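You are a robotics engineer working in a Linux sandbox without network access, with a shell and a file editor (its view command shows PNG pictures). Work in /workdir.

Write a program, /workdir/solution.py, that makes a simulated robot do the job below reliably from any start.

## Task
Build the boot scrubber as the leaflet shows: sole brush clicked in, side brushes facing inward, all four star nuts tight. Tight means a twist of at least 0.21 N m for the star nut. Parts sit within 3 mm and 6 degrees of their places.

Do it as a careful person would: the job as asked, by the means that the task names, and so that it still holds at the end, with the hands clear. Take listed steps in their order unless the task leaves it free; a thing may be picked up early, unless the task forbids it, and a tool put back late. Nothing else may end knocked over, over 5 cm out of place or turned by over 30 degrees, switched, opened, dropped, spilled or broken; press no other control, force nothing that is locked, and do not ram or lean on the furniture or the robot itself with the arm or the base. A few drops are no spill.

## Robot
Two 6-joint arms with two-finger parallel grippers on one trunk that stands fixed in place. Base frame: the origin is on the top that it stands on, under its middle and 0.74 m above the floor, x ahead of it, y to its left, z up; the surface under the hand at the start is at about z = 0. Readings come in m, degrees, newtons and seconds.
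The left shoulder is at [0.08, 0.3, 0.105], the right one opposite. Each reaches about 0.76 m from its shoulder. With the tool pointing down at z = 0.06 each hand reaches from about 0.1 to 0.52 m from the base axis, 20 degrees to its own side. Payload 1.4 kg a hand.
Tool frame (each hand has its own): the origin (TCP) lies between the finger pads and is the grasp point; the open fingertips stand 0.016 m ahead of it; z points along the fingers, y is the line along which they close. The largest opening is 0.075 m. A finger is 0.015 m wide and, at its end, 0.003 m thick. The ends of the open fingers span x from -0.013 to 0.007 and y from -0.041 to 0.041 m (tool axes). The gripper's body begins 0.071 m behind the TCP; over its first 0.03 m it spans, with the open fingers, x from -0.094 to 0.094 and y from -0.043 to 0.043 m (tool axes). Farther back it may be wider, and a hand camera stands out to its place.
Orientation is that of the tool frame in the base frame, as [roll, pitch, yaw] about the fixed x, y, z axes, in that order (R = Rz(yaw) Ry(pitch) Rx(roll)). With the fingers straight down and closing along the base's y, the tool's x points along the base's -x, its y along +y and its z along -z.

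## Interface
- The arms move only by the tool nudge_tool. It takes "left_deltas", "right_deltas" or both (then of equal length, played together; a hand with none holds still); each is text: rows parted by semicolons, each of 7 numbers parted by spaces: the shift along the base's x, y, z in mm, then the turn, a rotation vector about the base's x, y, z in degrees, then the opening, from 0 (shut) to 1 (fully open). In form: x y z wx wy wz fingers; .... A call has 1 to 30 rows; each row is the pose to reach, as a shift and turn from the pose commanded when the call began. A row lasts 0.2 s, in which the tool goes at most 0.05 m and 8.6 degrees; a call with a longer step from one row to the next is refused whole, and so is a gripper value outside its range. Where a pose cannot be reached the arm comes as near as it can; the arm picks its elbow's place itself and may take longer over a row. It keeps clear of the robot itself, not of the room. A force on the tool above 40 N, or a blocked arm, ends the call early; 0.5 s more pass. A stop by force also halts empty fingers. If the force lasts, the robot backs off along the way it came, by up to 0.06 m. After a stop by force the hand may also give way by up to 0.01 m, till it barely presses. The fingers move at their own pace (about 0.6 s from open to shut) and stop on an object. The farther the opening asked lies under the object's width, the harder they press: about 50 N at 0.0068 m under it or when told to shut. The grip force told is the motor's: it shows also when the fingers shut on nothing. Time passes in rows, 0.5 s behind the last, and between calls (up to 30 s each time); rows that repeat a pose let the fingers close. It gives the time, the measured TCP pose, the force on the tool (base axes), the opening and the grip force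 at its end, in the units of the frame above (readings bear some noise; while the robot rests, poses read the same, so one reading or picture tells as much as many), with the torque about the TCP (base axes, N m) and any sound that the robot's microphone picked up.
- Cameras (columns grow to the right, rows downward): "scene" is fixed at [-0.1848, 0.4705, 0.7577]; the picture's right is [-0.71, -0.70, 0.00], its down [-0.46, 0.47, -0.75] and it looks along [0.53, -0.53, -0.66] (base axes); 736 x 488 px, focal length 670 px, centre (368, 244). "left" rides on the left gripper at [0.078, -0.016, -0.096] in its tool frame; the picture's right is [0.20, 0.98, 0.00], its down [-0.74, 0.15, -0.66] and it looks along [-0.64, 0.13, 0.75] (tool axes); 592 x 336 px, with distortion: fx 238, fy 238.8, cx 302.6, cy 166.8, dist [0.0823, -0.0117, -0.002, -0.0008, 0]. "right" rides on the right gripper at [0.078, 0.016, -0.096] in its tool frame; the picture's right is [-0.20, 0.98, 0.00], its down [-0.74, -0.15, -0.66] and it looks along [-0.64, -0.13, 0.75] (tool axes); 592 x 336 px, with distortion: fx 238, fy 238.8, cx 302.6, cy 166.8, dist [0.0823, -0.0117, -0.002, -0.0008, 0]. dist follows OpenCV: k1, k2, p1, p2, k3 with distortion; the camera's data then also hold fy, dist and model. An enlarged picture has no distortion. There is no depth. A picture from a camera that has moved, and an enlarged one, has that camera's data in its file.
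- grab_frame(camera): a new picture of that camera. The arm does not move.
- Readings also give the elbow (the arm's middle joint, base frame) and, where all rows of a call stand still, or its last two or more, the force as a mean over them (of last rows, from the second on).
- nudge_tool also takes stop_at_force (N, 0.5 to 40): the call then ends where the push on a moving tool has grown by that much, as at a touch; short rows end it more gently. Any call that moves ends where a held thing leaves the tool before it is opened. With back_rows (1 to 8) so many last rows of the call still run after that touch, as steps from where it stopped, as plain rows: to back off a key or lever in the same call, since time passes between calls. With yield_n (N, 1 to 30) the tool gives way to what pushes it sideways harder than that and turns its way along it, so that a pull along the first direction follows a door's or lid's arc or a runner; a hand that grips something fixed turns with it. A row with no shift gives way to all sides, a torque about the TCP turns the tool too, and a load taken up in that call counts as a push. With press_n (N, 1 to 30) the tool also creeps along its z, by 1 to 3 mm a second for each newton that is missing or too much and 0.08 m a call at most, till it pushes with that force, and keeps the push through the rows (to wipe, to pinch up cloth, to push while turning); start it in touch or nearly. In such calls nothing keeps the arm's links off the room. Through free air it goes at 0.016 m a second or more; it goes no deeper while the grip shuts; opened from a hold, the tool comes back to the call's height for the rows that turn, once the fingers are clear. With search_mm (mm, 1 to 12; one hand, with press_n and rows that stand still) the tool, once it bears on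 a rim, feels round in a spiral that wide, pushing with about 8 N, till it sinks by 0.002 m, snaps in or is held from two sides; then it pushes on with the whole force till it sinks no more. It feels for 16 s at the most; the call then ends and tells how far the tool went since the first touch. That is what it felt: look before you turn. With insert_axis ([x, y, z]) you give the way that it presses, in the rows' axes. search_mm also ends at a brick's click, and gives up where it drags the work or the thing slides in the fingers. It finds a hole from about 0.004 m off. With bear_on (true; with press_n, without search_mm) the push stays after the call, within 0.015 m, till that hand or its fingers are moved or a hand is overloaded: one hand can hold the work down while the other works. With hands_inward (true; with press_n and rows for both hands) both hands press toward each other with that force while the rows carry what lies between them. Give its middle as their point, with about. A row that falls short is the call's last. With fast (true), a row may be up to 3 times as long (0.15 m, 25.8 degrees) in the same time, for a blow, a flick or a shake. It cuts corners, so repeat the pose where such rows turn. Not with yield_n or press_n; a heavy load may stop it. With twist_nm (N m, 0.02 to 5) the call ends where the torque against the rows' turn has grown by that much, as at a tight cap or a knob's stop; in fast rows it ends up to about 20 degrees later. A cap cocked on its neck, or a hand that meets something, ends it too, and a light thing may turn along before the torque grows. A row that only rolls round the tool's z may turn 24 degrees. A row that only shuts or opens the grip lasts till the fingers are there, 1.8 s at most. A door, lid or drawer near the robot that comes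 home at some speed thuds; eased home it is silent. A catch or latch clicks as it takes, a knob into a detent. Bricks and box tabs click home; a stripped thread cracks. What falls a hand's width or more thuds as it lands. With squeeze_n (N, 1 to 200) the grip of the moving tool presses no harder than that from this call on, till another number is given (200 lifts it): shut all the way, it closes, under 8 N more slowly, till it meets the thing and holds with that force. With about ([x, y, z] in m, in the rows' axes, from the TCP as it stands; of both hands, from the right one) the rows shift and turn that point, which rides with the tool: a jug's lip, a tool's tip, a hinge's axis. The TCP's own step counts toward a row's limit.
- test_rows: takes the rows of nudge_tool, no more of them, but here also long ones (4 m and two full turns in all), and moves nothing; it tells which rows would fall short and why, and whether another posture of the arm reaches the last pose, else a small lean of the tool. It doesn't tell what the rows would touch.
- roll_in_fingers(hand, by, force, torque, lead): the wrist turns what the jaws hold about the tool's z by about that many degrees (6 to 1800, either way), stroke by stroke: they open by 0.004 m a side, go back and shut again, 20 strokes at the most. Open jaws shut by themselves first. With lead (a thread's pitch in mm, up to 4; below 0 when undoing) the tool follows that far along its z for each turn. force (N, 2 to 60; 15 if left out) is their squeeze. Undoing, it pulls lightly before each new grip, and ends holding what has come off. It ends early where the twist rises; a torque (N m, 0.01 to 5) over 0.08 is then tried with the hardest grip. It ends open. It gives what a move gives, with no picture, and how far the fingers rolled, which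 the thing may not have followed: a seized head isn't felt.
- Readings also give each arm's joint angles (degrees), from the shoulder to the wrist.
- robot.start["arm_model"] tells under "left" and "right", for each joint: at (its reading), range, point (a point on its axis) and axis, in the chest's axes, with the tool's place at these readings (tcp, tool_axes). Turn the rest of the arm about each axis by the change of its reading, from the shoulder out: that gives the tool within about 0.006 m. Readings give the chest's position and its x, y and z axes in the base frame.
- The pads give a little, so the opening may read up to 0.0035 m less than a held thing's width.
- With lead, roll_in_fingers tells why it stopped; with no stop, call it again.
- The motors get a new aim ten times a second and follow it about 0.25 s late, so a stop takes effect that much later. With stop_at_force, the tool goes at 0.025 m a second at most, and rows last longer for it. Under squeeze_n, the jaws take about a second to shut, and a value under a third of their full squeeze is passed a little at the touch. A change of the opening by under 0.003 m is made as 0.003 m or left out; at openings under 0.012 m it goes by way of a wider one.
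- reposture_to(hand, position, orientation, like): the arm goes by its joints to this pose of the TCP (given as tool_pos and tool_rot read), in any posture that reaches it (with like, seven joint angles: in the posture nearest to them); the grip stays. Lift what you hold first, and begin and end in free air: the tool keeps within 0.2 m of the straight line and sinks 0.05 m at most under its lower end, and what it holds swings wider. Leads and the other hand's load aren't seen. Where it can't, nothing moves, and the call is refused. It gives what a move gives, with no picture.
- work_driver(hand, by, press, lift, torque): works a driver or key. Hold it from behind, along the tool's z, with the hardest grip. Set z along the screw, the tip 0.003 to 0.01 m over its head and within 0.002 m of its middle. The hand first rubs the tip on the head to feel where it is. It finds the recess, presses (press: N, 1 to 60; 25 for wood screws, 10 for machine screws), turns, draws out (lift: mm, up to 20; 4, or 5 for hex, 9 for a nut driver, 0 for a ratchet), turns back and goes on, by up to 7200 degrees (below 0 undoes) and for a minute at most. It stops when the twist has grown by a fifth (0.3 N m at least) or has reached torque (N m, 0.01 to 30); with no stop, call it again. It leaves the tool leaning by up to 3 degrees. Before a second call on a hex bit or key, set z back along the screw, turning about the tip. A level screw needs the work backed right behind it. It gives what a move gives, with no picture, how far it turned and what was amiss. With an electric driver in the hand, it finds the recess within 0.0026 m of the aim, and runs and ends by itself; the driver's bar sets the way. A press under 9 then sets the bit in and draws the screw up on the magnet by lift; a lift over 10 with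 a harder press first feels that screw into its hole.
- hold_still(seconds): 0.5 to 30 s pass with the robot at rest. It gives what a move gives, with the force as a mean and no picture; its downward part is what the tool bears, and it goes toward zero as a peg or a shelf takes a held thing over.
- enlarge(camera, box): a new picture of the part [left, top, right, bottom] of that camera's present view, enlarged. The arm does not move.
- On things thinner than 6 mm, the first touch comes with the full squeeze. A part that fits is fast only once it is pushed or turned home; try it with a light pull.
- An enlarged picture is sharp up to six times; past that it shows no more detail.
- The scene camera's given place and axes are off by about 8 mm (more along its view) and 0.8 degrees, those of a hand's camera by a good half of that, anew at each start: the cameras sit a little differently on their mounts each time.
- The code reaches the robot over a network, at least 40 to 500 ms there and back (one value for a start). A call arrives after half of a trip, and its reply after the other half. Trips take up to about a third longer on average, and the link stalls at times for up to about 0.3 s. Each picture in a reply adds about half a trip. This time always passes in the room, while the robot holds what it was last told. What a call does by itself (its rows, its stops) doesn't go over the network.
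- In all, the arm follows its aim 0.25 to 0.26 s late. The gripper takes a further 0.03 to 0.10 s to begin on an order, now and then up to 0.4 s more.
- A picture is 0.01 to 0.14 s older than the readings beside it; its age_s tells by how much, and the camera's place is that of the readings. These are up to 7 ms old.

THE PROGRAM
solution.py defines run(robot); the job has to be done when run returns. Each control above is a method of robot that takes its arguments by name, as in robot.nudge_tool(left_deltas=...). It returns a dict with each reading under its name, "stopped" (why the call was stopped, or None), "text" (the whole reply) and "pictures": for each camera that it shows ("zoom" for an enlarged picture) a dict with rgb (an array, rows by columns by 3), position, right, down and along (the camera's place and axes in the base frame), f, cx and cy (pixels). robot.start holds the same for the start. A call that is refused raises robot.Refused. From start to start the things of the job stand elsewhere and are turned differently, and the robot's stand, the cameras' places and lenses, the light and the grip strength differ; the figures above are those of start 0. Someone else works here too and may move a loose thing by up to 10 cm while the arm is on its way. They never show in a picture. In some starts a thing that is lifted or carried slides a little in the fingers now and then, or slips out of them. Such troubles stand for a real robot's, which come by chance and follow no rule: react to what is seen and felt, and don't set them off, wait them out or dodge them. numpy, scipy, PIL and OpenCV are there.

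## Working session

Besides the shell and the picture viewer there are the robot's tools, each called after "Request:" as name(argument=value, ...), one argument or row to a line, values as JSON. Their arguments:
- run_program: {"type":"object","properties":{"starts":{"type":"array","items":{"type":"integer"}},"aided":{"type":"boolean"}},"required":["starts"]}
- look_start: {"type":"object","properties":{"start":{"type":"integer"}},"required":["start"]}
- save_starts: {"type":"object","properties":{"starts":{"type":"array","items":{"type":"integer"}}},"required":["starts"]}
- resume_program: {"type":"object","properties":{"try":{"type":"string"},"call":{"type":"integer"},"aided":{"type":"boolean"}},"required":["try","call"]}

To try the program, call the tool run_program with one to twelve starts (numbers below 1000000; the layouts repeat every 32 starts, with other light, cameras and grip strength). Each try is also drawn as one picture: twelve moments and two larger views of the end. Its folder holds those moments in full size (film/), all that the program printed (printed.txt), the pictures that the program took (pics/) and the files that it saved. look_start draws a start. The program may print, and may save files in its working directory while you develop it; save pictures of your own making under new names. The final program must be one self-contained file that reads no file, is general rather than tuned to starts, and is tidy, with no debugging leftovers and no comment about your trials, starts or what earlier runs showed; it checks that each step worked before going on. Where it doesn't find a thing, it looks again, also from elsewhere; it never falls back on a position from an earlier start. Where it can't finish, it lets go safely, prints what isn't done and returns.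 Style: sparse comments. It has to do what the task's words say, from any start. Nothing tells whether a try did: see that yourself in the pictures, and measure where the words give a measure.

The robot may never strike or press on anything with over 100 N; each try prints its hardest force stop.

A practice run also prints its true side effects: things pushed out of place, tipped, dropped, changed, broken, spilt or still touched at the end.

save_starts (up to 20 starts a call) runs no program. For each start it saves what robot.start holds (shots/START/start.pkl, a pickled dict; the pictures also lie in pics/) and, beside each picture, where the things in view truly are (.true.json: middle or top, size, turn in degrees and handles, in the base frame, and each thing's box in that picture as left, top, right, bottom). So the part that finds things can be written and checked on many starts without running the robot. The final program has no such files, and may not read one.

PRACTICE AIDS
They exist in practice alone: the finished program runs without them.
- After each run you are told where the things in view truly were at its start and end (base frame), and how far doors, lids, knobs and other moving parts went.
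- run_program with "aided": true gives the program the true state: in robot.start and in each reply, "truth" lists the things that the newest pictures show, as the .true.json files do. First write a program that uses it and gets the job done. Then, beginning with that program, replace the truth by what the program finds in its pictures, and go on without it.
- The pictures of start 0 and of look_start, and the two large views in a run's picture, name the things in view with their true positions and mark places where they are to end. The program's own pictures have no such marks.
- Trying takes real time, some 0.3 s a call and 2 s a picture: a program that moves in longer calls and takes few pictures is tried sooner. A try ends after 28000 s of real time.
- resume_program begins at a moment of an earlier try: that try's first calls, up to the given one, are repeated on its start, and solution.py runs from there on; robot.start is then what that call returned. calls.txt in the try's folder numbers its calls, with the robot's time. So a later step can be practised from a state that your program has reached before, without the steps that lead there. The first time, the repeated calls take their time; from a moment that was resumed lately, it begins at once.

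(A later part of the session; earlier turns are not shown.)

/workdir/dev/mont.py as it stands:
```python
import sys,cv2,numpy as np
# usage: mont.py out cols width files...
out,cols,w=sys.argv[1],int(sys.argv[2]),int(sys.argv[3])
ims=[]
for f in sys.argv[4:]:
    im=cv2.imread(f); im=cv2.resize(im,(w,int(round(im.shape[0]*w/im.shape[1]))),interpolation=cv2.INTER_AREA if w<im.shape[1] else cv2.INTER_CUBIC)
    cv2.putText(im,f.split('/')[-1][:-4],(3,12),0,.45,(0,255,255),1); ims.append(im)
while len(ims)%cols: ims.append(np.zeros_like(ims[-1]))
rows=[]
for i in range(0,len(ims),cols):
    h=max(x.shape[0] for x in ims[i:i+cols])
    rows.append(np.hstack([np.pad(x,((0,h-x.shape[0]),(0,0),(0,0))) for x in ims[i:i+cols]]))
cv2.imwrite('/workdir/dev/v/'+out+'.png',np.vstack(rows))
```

```bash
cd /workdir && python3 dev/mont.py a 3 600 runs/022_start31/o/389_frame.jpg runs/022_start3/o/437_frame.jpg runs/022_start14/o/601_frame.jpg runs/022_start6/o/328_frame.jpg runs/022_start6/o/368_frame.jpg runs/022_start6/o/456_frame.jpg; grep -E "SCREW|MISFIT nut" runs/022_start6/out.txt | head -32 | sed -E 's/err.*F \[/F [/' | cut -c1-150
```

```text
453|903 MISFIT nut 1.3
460|924   SCREW 217 False lag 0.8 right at [ 231.2  -107.23  123.55] F [-1.1  0.6  1.5] M [0.22, -0.22, 0.04] w 27.9
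465|940   SCREW 216 False lag 0.8 right at [ 231.   -107.34  122.74] F [-1.6 -1.3  0.5] M [0.31, -0.4, 0.02] w 28.3
470|956   SCREW 216 False lag 0.8 right at [ 230.91 -107.05  121.84] F [-0.7 -0.1  0.6] M [-0.07, 0.01, 0.05] w 28.7
475|972   SCREW 216 False lag 0.9 right at [ 231.52 -107.16  121.74] F [-0.9 -0.2  2.9] M [0.09, -0.19, 0.03] w 28.7
480|989   SCREW 217 False lag 0.6 right at [ 231.63 -107.45  120.56] F [-0.3 -0.1  0.8] M [0.06, 0.17, 0.05] w 28.1
485|1005   SCREW 216 False lag 0.9 right at [ 231.53 -106.87  120.44] F [-1.4  1.2  1.6] M [0.06, -0.16, -0.01] w 27.9
490|1022   SCREW 216 False lag 0.8 right at [ 231.44 -107.37  119.46] F [-0.6  1.6  0.1] M [-0.06, 0.05, 0.02] w 28.3
495|1038   SCREW 216 False lag 0.9 right at [ 231.85 -107.79  118.04] F [-2.4 -1.4  0.5] M [0.28, -0.44, -0.01] w 28.7
500|1054   SCREW 216 False lag 0.8 right at [ 231.25 -106.97  117.75] F [-1.5 -0.5  0.6] M [0.24, -0.37, 0.04] w 28.7
505|1071   SCREW 217 False lag 0.8 right at [ 231.36 -107.29  116.85] F [0.4 0.5 1.8] M [-0.03, 0.34, 0.05] w 28.1
510|1083   SCREW 28 True lag 0.0 right at [ 235.1  -115.09  117.67] F [0.3 1.6 2.1] M [-0.01, 0.0, -0.08] w 27.9
514|1088   SCREW 3 True lag 0.0 right at [ 236.08 -113.32  116.15] F [0.  1.  0.7] M [0.07, -0.05, -0.1] w 27.9
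518|1092 MISFIT nut 0.9
538|1133 MISFIT nut 1.7
545|1150   SCREW 149 False lag 0.9 right at [351.62 -83.17 121.55] F [-0.7 -1.9 -0.1] M [0.03, 0.14, 0.05] w 28.3
549|1162   SCREW 149 False lag 1.0 right at [350.83 -81.98 119.99] F [-1.9 -1.9 -1.2] M [0.07, 0.14, 0.07] w 28.3
553|1174   SCREW 149 False lag 0.7 right at [351.24 -82.78 119.01] F [-2.7 -3.3 -0.4] M [0.3, -0.4, 0.0] w 28.1
557|1186   SCREW 149 False lag 0.6 right at [351.14 -82.28 118.51] F [-1.1 -0.3  0.3] M [0.03, 0.01, 0.04] w 28.1
561|1199   SCREW 149 False lag 0.9 right at [351.45 -83.   118.11] F [-1.1 -0.8  0.2] M [0.04, -0.08, 0.02] w 28.1
565|1211   SCREW 149 False lag 0.7 right at [350.34 -82.   117.17] F [-0.4 -1.1  0.1] M [0.05, 0.02, 0.05] w 28.1
569|1223   SCREW 149 False lag 0.9 right at [351.15 -81.9  117.3 ] F [-0.4 -0.3 -0.2] M [0.06, -0.02, 0.03] w 28.1
573|1235   SCREW 149 False lag 0.8 right at [350.94 -82.08 118.31] F [-1.7 -0.4  0.2] M [0.05, 0.01, 0.05] w 28.1
577|1247   SCREW 149 False lag 0.9 right at [351.35 -82.19 117.53] F [-1.1  1.6  0.4] M [-0.23, 0.41, 0.06] w 28.1
581|1259   SCREW 149 False lag 1.0 right at [351.16 -82.31 116.02] F [-1.5  0.1 -0.3] M [0.03, 0.21, 0.04] w 28.3
585|1271   SCREW 149 False lag 0.8 right at [350.76 -81.9  115.21] F [-2.8 -1.3 -0.5] M [0.02, 0.15, 0.07] w 28.3
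589|1283   SCREW 149 False lag 0.7 right at [351.06 -82.5  115.41] F [-2.  -1.2  1. ] M [-0.01, 0.17, 0.04] w 28.3
593|1296   SCREW 149 False lag 0.6 right at [350.97 -82.71 114.12] F [-0.9  1.4 -0.1] M [-0.05, 0.18, 0.03] w 28.1
597|1308   SCREW 149 False lag 0.6 right at [351.07 -82.01 113.6 ] F [-2.7 -0.7 -0.8] M [0.03, 0.13, 0.05] w 28.1
601|1319   SCREW 81 True lag 0.0 right at [348.97 -86.62 113.6 ] F [-0.8  1.3  0.3] M [-0.36, -0.04, 0.06] w 28.1
605|1326   SCREW 6 True lag 0.0 right at [354.02 -91.42 113.63] F [-2.3 -0.4  0.2] M [-0.03, -0.29, -0.09] w 28.9
609|1330 MISFIT nut 1.4
```

View /workdir/dev/v/a.png

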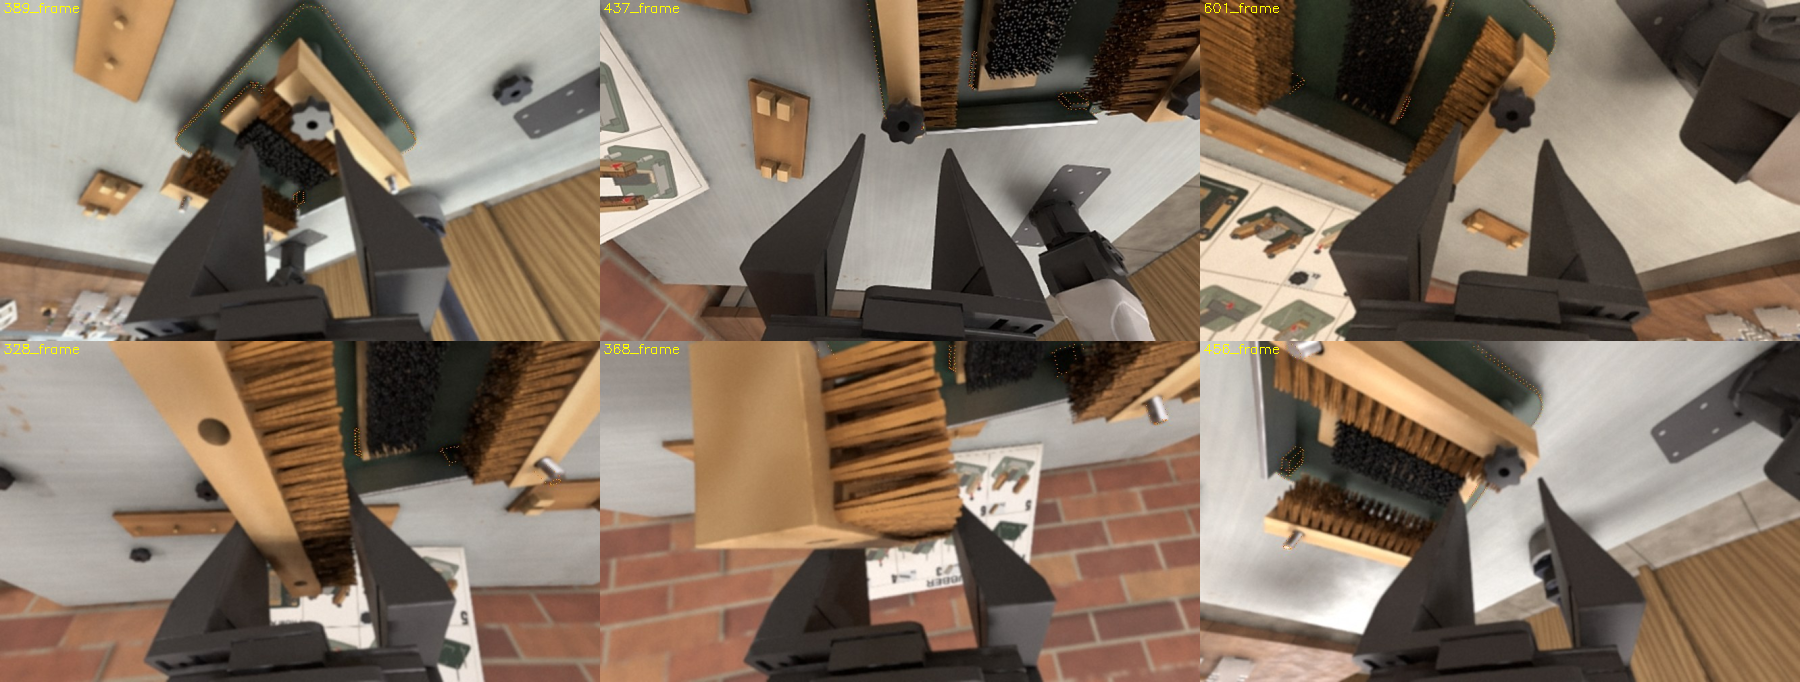

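```bash
cd /workdir && wc -l src/*.py dev/*.py && cat build.sh
```

```text
   166 src/a_kin.py
   276 src/b_vis.py
   185 src/c_parts.py
   140 src/d_cal.py
   189 src/e_arm.py
   242 src/f_cell.py
   369 src/g_survey.py
   199 src/h_plan.py
   349 src/i_job.py
     1 dev/blob.py
    19 dev/col.py
    13 dev/cr.py
    36 dev/dims.py
    18 dev/dl.py
    12 dev/ds.py
    39 dev/ext.py
    43 dev/fing.py
    13 dev/fr.py
    21 dev/guard.py
    30 dev/held.py
   107 dev/hooks.py
    21 dev/kin0.py
    33 dev/layouts.py
    75 dev/lib.py
    15 dev/ly.py
    13 dev/mont.py
    29 dev/offline.py
   143 dev/old_h_job.py
   117 dev/p_kin.py
    21 dev/p_models.py
    51 dev/p_probe.py
   263 dev/p_vis.py
    11 dev/pl.py
    12 dev/pl2.py
    12 dev/reg.py
    14 dev/t1.py
    14 dev/t10.py
    14 dev/t11.py
    14 dev/t12.py
    10 dev/t13.py
    10 dev/t2.py
    25 dev/t3.py
    19 dev/t4.py
    16 dev/t5.py
    50 dev/t6.py
    48 dev/t7.py
    14 dev/t8.py
    17 dev/t9.py
    35 dev/tools.py
    22 dev/top.py
    16 dev/x1.py
    17 dev/x2.py
    23 dev/x3.py
    17 dev/x4.py
    12 dev/x5.py
    18 dev/x6.py
    42 dev/y1.py
    26 dev/y2.py
    33 dev/y3.py
    23 dev/y4.py
    16 dev/y5.py
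  3848 total
#!/bin/bash
# ./build.sh [dev files...]  -> solution.py
cd /workdir; cat src/*.py "$@" > solution.py; python3 -m py_compile solution.py && wc -l solution.py
```

```bash
cd /workdir && cat src/a_kin.py src/b_vis.py
```

```text
"""Builds the boot scrubber: sole brush, scraper bar, spacer sleeves, side brushes, star nuts."""
from collections import namedtuple
from functools import lru_cache
from itertools import permutations

import cv2
import numpy as np
from scipy.linalg import block_diag
from scipy.spatial import ConvexHull
from scipy.spatial.transform import Rotation

HANDS = ("left", "right")
UP = np.array([0.0, 0.0, 1.0])
DEG = np.pi / 180


def rot(v):
    return cv2.Rodrigues(np.asarray(v, float))[0]


def rotvec(R):
    v = np.array([R[2, 1] - R[1, 2], R[0, 2] - R[2, 0], R[1, 0] - R[0, 1]]) / 2
    sin, cos = np.linalg.norm(v), (np.trace(R) - 1) / 2
    return v * np.arctan2(sin, cos) / max(sin, 1e-12) if cos > -0.9 else Rotation.from_matrix(R).as_rotvec()


def rz(a):
    c, s = np.cos(a), np.sin(a)
    return np.array([[c, -s, 0], [s, c, 0], [0, 0, 1.0]])


def ry(a):
    c, s = np.cos(a), np.sin(a)
    return np.array([[c, 0, s], [0, 1.0, 0], [-s, 0, c]])


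def rx(a):
    c, s = np.cos(a), np.sin(a)
    return np.array([[1.0, 0, 0], [0, c, -s], [0, s, c]])


def pose(R=None, p=(0, 0, 0)):
    T = np.eye(4)
    if R is not None:
        T[:3, :3] = R
    T[:3, 3] = p
    return T


def inv(T):
    return pose(T[:3, :3].T, -T[:3, :3].T @ T[:3, 3])


def apply(T, P):
    return np.asarray(P, float) @ T[:3, :3].T + T[:3, 3]


def unit(v):
    v = np.asarray(v, float)
    return v / (np.linalg.norm(v, axis=-1, keepdims=True) + 1e-12)


def wrap(a):
    return (a + np.pi) % (2 * np.pi) - np.pi


def ramp(x, a, b):
    return np.clip((x - a) / (b - a), 0, 1)


def twist(x):
    return pose(rot(x[3:6]), x[:3])


def untwist(T):
    return np.r_[T[:3, 3], rotvec(T[:3, :3])]


def shifted(T, d):
    return pose(T[:3, :3], T[:3, 3] + d)


def backed(T, d):
    return shifted(T, -d * T[:3, 2])


def between(A, B, u):
    return pose(rot(u * rotvec(B[:3, :3] @ A[:3, :3].T)) @ A[:3, :3], A[:3, 3] + u * (B[:3, 3] - A[:3, 3]))


def apart(A, B):
    """Distance and angle between two poses."""
    cos = (np.sum(A[:3, :3] * B[:3, :3]) - 1) / 2
    return np.linalg.norm(A[:3, 3] - B[:3, 3]), np.arccos(np.clip(cos, -1, 1))


def yaw_of(T):
    return np.arctan2(T[1, 0] - T[0, 1], T[0, 0] + T[1, 1])


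# ---------------------------------------------------------------- arm geometry

BASE = {"left": np.array([0.06, 0.3, 0.105]), "right": np.array([0.06, -0.3, 0.105])}
Q_LOW = np.radians([-148, -88, 22, -88, -88, -118])
Q_HIGH = np.radians([148, 118, 175, 88, 88, 118])
FLANGE = np.array([[0, 0, 1.0], [0, 1, 0], [-1, 0, 0]])
FORE = np.hypot(0.245, 0.06)
FORE_TILT = np.arctan2(0.06, 0.245)


def chain(hand, q):
    """Tool pose, and the point and axis of each joint."""
    R1 = rz(q[0])
    R2 = R1 @ ry(q[1])
    R3 = R1 @ ry(q[1] + q[2] - np.pi / 2)
    R4 = R1 @ ry(q[1] + q[2] + q[3] - np.pi / 2)
    R6 = R4 @ rz(q[4]) @ rx(q[5])
    shoulder = BASE[hand] + R1[:, 0] * 0.02
    elbow = shoulder + R2[:, 2] * 0.264
    wrist = elbow + R3 @ [0.245, 0, 0.06]
    centre = wrist + R4[:, 0] * 0.074
    T = pose(R6 @ FLANGE, centre + R6 @ [0.1663, 0, -0.044])
    points = np.array([BASE[hand], shoulder, elbow, wrist, centre, centre])
    return T, points, np.array([UP, R1[:, 1], R1[:, 1], R1[:, 1], R4[:, 2], R6[:, 0]])


def fk(hand, q):
    return chain(hand, q)[0]


def ik(hand, T):
    """Joint angles for a tool pose, limits unchecked; None beyond the arm's length."""
    R6 = T[:3, :3] @ FLANGE.T
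    w = T[:3, 3] - R6 @ [0.1663, 0, -0.044] - BASE[hand]
    q1 = np.arctan2(w[1], w[0])
    A = rz(-q1) @ R6
    q5 = np.arcsin(np.clip(A[1, 0], -1, 1))
    pitch = np.arctan2(-A[2, 0], A[0, 0])
    q6 = np.arctan2(-A[1, 2], A[1, 1])
    r = np.hypot(w[0], w[1]) - 0.02 - 0.074 * np.cos(pitch)
    z = w[2] + 0.074 * np.sin(pitch)
    d = np.hypot(r, z)
    if not 0.05 < d < 0.264 + FORE - 1e-4:
        return None
    q2 = np.arctan2(r, z) - np.arccos((0.264 ** 2 + d * d - FORE ** 2) / (2 * 0.264 * d))
    q3 = np.pi + FORE_TILT - np.arccos((0.264 ** 2 + FORE ** 2 - d * d) / (2 * 0.264 * FORE))
    return np.array([q1, q2, q3, wrap(pitch - q2 - q3 + np.pi / 2), q5, q6])


def margin(q):
    """Degrees to the nearest joint limit."""
    return -90.0 if q is None else float(np.degrees(min((q - Q_LOW).min(), (Q_HIGH - q).min())))


def bearing(hand, point):
    return np.arctan2(*(point - BASE[hand])[1::-1])


def read_pose(reply, hand):
    R = Rotation.from_euler("xyz", reply[hand + "_tool_rot"], degrees=True).as_matrix()
    return pose(R, reply[hand + "_tool_pos"])


def tool_down(heading, lean=0.0):
    """Fingers down, the camera behind them as seen along heading, the tips leaning toward heading."""
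    return rz(heading) @ ry(np.pi / 2 - lean) @ FLANGE


# ---------------------------------------------------------------- pictures and shapes

GREEN, WOOD, DARK, METAL, HOLE = range(5)


def sample(img, uv):
    flat = np.ascontiguousarray(uv.reshape(-1, 2), np.float32)
    grid = np.pad(flat, ((0, -len(flat) % 512), (0, 0))).reshape(-1, 512, 2)
    out = cv2.remap(img, grid, None, cv2.INTER_LINEAR, borderMode=cv2.BORDER_REPLICATE)
    return out.reshape(-1, *img.shape[2:])[:len(flat)].reshape(uv.shape[:-1] + img.shape[2:])


def grey_balance(rgb):
    """Channel gains that make the table neutral."""
    px = cv2.blur(rgb, (5, 5))[::3, ::3].reshape(-1, 3).astype(np.float32) + 4
    px = px[(px.mean(1) > 70) & (px.max(1) < 250)]
    log = np.log(px) - np.log(px).mean(1, keepdims=True)
    mid = np.zeros(3)
    for width in (0.1, 0.07, 0.05, 0.035, 0.025, 0.025):
        w = np.exp(-0.5 * ((log - mid) ** 2).sum(1) / width ** 2) + 1e-12
        mid = w @ log / w.sum()
    return np.exp(-mid).astype(np.float32)


class View:
    """A picture with its lens; T is the camera's pose, hides are shapes (with poses) in the way."""

    def __init__(self, pic, gains):
        axes = np.array([pic["right"], pic["down"], pic["along"]], float).T
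        u, _, vt = np.linalg.svd(axes)
        self.T = pose(u @ vt, pic["position"])
        self.f = np.array([pic["f"], pic.get("fy", pic["f"])], float)
        self.c = np.array([pic["cx"], pic["cy"]], float) - 0.5
        self.dist = np.array(pic["dist"], float) if "dist" in pic else None
        self.rgb, self.gains = pic["rgb"], gains
        self.size = np.array(self.rgb.shape[1::-1])
        self.hides = []

    @lru_cache(maxsize=8)
    def maps(self):
        """Smoothed colour, and how much each pixel looks like each material."""
        img = cv2.GaussianBlur(self.rgb.astype(np.float32) * self.gains, (0, 0), 0.8)
        r, g, b = cv2.split(np.log(img + 6))
        green = ramp(g - np.maximum(r, b * 0.5 + r * 0.5), 0.03, 0.09) * ramp(img[..., 1] - img[..., 0], 2, 5)
        wood = ramp(r - b, 0.2, 0.4) * ramp(g - b, 0.08, 0.2)
        dark = ramp((img[..., 0] + img[..., 1] + img[..., 2]) / 3, 95, 60) * (1 - green) * (1 - wood)
        return img, cv2.merge([green, wood, dark])

    def pixels(self, Pc):
        xy = Pc[..., :2] / np.maximum(Pc[..., 2:], 1e-4)
        if self.dist is not None:
            k1, k2, p1, p2, k3 = self.dist
            x, y = xy[..., 0], xy[..., 1]
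            r2 = np.minimum(x * x + y * y, 3.0)
            k = 1 + r2 * (k1 + r2 * (k2 + r2 * k3))
            xy = np.stack([x * k + 2 * p1 * x * y + p2 * (r2 + 2 * x * x),
                           y * k + p1 * (r2 + 2 * y * y) + 2 * p2 * x * y], -1)
        return xy * self.f + self.c

    def project(self, P):
        return self.pixels(apply(inv(self.T), P))

    def rays(self, uv):
        xy = (np.asarray(uv, float) - self.c) / self.f
        if self.dist is not None:
            xy = cv2.undistortPoints(xy.reshape(-1, 1, 2), np.eye(3), self.dist).reshape(xy.shape)
        return np.concatenate([xy, np.ones_like(xy[..., :1])], -1) @ self.T[:3, :3].T

    def on_plane(self, uv, z):
        d = self.rays(uv)
        return self.T[:3, 3] + d * ((z - self.T[2, 3]) / np.minimum(d[..., 2:], -1e-3))

    def inside(self, uv, border=3):
        return ((uv > border) & (uv < self.size - 1 - border)).all(-1)


def ring(r, n=40, centre=(0, 0)):
    a = np.arange(n) * 2 * np.pi / n
    return np.c_[np.cos(a), np.sin(a)] * np.reshape(r, (-1, 1)) + centre


def rect(x0, x1, y0, y1):
    (x0, x1), (y0, y1) = sorted((x0, x1)), sorted((y0, y1))
    return np.array([[x0, y0], [x1, y0], [x1, y1], [x0, y1]], float)


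def rounded(hx, hy, r):
    a = np.linspace(0, np.pi / 2, 9)
    return np.vstack([np.c_[np.cos(a + k * np.pi / 2), np.sin(a + k * np.pi / 2)] * r + [sx * (hx - r), sy * (hy - r)]
                      for k, (sx, sy) in enumerate(((1, 1), (-1, 1), (-1, -1), (1, -1)))])


class Shape:
    """Edge samples and convex solids of a thing; the builders take mm."""

    def __init__(self, step=3.0):
        self.step = step
        self.rows, self.solids, self.hulls = [], [], []

    def edge(self, a, b, n1, n2, smooth, stuff, weight):
        n = max(1, round(np.linalg.norm(b - a) / self.step))
        for u in (np.arange(n) + 0.5) / n if weight else ():
            self.rows.append([*(a + (b - a) * u) / 1000, *unit(b - a), *n1, *n2, smooth, stuff, weight])

    def solid(self, points, shrink=0.3):
        points = np.array(points, float) / 1000
        planes = ConvexHull(points).equations
        planes = planes[np.unique(planes.round(5), axis=0, return_index=True)[1]]
        self.solids.append((planes, shrink / 1000))
        self.hulls.append(points)
        return self

    def prism(self, poly, z0, z1, stuff, top=1.0, side=1.0, foot=1.0, shrink=0.3):
        nxt = np.roll(poly, -1, 0)
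        normals = np.c_[unit((nxt - poly)[:, ::-1] * [1, -1]), np.zeros(len(poly))]
        for i, (a, b, n) in enumerate(zip(poly, nxt, normals)):
            self.edge(np.r_[a, z1], np.r_[b, z1], UP, n, 0, stuff, top)
            self.edge(np.r_[b, z0], np.r_[a, z0], -UP, n, 0, stuff, foot)
            self.edge(np.r_[a, z0], np.r_[a, z1], normals[i - 1], n, len(poly) > 8, stuff, side)
        hull = poly[np.unique((poly @ ring(1, 16).T + 1e-6 * poly @ ring(1, 16)[:, ::-1].T).argmax(0))]
        hull = poly if len(poly) <= 8 else hull
        return self.solid([[*p, z] for p in hull for z in (z0, z1)], shrink)

    def bore(self, centre, r, z, facing=1, weight=1.5):
        poly = ring(r, 20, centre)[::facing]
        for a, b in zip(poly, np.roll(poly, -1, 0)):
            self.edge(np.r_[a, z], np.r_[b, z], UP * facing, np.zeros(3), 0, HOLE, weight)
        return self

    def done(self):
        rows = np.array(self.rows).reshape(-1, 15)
        self.P, self.D, self.n1, self.n2 = (rows[:, i:i + 3] for i in (0, 3, 6, 9))
        self.smooth, self.stuff, self.weight = rows[:, 12] > 0, rows[:, 13].astype(int), rows[:, 14]
        self.corners = np.vstack(self.hulls)
        self.low, self.high = self.corners.min(0), self.corners.max(0)
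        self.middle = (self.low + self.high) / 2
        self.boxes = np.array([[h.min(0), h.max(0)] for h in self.hulls])
        return self

    def gap(self, P, r, within=0.03):
        """The least distance to balls (P, r) in this shape's frame, told up to within."""
        near = (np.maximum(self.low - P, P - self.high).max(1) - r) < within
        P, r, least = P[near], r[near], within
        for (planes, _), (low, high) in zip(self.solids, self.boxes) if len(P) else ():
            boxed = np.linalg.norm(np.maximum(np.maximum(low - P, P - high), 0), axis=1)
            near = boxed - r < least
            if near.any():
                d = (P[near] @ planes[:, :3].T + planes[:, 3]).max(1)
                least = min(least, (np.where(d > 0, np.maximum(d, boxed[near]), d) - r[near]).min())
        return least

    def blocks(self, eye, P):
        """Which of the points P this shape hides from eye (both in its own frame)."""
        hit = np.zeros(len(P), bool)
        for planes, shrink in self.solids:
            at = planes[:, :3] @ eye + planes[:, 3] + shrink
            slope = (P - eye) @ planes[:, :3].T
            t = -at / np.where(np.abs(slope) < 1e-12, 1e-12, slope)
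            enter = np.where(slope < 0, t, 0).max(1)
            leave = np.where(slope >= 0, t, 1).min(1)
            hit |= np.maximum(enter, 0) < np.minimum(leave, 1)
        return hit

    def seen_from(self, eye):
        """Indices of the visible samples, their tangents with the solid on the left, and which are outlines."""
        a = ((eye - self.P) * self.n1).sum(1) > 0
        b = ((eye - self.P) * self.n2).sum(1) > 0
        i = np.flatnonzero(np.where(self.smooth, a != b, a | b))
        i = i[~self.blocks(eye, self.P[i])]
        return i, self.D[i] * np.where(a[i], 1, -1)[:, None], (a != b)[i]


def hidden(view, P, hides):
    out = np.zeros(len(P), bool)
    for shape, T in hides:
        G = inv(T)
        eye, middle = apply(G, view.T[:3, 3]), shape.middle
        Q = apply(G, P)
        d = unit(Q - eye)
        close = np.linalg.norm(np.cross(middle - eye, d), axis=1) < np.linalg.norm(shape.high - middle) + 0.003
        close &= ~out
        if close.any():
            out[close] = shape.blocks(eye, Q[close])
    return out


def edge_profiles(view, shape, T, reach, hides=()):
    """Edge strength along the normals of a shape at pose T."""
    M = inv(view.T) @ T
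    i, D, outline = shape.seen_from(inv(M)[:3, 3])
    Pc = apply(M, shape.P[i])
    uv = view.pixels(Pc)
    keep = (Pc[:, 2] > 0.02) & view.inside(uv)
    keep[keep] = ~hidden(view, apply(T, shape.P[i[keep]]), [*view.hides, *hides])
    i, D, outline, Pc, uv = i[keep], D[keep], outline[keep], Pc[keep], uv[keep]
    if not len(i):
        return None
    along = unit(view.pixels(Pc + 1e-4 * D @ M[:3, :3].T) - uv)
    out = along[:, ::-1] * [-1, 1]
    img, stuffs = view.maps()
    at = uv[:, None] + out[:, None] * np.arange(-reach - 4, reach + 5)[:, None]
    colour = sum(sample(img, at + along[:, None] * s) for s in (-1.5, 0, 1.5)) / 3
    grad = (colour[:, 4:-2] - colour[:, 2:-4]) / (colour[:, 3:-3].mean(2, keepdims=True) * 0.5 + 60)
    sharp = np.sqrt((grad ** 2).sum(2) + 3 * ((grad - grad.mean(2, keepdims=True)) ** 2).sum(2))
    stuff = shape.stuff[i]
    like = np.take_along_axis(sample(stuffs, at), np.minimum(stuff, DARK)[:, None, None], 2)[..., 0]
    inner, outer = like[:, :-6], like[:, 6:]
    trust = np.where(outline[:, None], inner * (1 - 0.6 * outer), 0.6 * inner * outer)
    trust[stuff == METAL] = 0.8
    trust[stuff == HOLE] = grad[stuff == HOLE].mean(2) > 0
    trust *= view.inside(at[:, 3:-3], 1)
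    return dict(i=i, uv=uv, out=out, sharp=sharp, trust=trust)


def match_edges(view, shape, T, reach, hides=()):
    """For each visible sample of the shape, the nearest convincing edge."""
    e = edge_profiles(view, shape, T, reach, hides)
    if e is None:
        return None
    s = e["sharp"]
    mid = s[:, 1:-1]
    offsets = np.arange(-reach, reach + 1)
    worth = mid / (mid + 0.12) * ramp(mid, 0.025, 0.07) * e["trust"][:, 1:-1] * (mid >= s[:, :-2]) * (mid > s[:, 2:])
    k = (worth * np.exp(-0.7 * (offsets / reach) ** 2)).argmax(1)
    n = np.arange(len(k))
    a, b, c = s[n, k], s[n, k + 1], s[n, k + 2]
    shift = offsets[k] + np.clip(0.5 * (a - c) / np.minimum(a - 2 * b + c, -1e-6), -0.5, 0.5)
    return dict(P=shape.P[e["i"]], uv=e["uv"] + e["out"] * shift[:, None], out=e["out"],
                worth=worth[n, k], weight=shape.weight[e["i"]])


class Fit:
    """Fits a shape's pose to the edges in some views, from a guess T with the given spread (in its own frame).

    reaches are the search ranges in metres, round by round. support is the share of edges that were found.
    """

    def __init__(self, views, shape, T, spread, reaches, hides=(), start=None):
        spread = np.asarray(spread, float)
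        prior = np.linalg.inv(spread) if spread.ndim == 2 else np.diag(spread ** -2)
        x = np.zeros(6) if start is None else np.array(start, float)
        self.T, self.x, self.info, self.support, self.count = T @ twist(x), x, np.zeros((6, 6)), 0.0, 0
        for reach in reaches:
            parts = [p for p in (self.rows(v, shape, reach, hides) for v in views) if p is not None]
            if not parts:
                self.support = 0.0
                break
            r, J, scale, weight, worth = (np.concatenate(c) for c in zip(*parts))
            dx = np.zeros(6)
            for shrink in (2.0, 1.4, 1.0, 0.8, 0.7, 0.7):
                w = weight * worth / (1 + ((r + J @ dx) / (scale * shrink)) ** 2) ** 2 / (1.5 * scale) ** 2
                self.info = (J.T * w) @ J
                dx = -np.linalg.solve(prior + self.info, prior @ self.x + (J.T * w) @ r)
            self.T = self.T @ twist(dx)
            self.x = untwist(inv(T) @ self.T)
            near = np.exp(-0.5 * ((r + J @ dx) / np.maximum(scale, 1.2)) ** 2)
            self.support = float((weight * ramp(worth, 0, 0.3) * near).sum() / (weight.sum() + 10))
            self.count = len(r)
        self.cov = np.linalg.inv(prior + self.info)

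    def rows(self, view, shape, reach, hides):
        M = inv(view.T) @ self.T
        depth = max(np.linalg.norm(apply(M, shape.middle)), 0.08)
        px = int(np.clip(reach * view.f[0] / depth, 3, 60))
        m = match_edges(view, shape, self.T, px, hides)
        if m is None:
            return None
        moved = np.array([apply(M @ twist(d), m["P"]) for d in np.vstack([np.zeros(6), np.eye(6) * 1e-5])])
        r = ((view.pixels(moved) - m["uv"]) * m["out"]).sum(2)
        return r[0], (r[1:] - r[0]).T / 1e-5, np.full(len(r[0]), max(0.35 * px, 0.9)), m["weight"], m["worth"]


def best_fit(starts, *args):
    return max((Fit(*args, start=x) for x in starts), key=lambda fit: fit.support)
```

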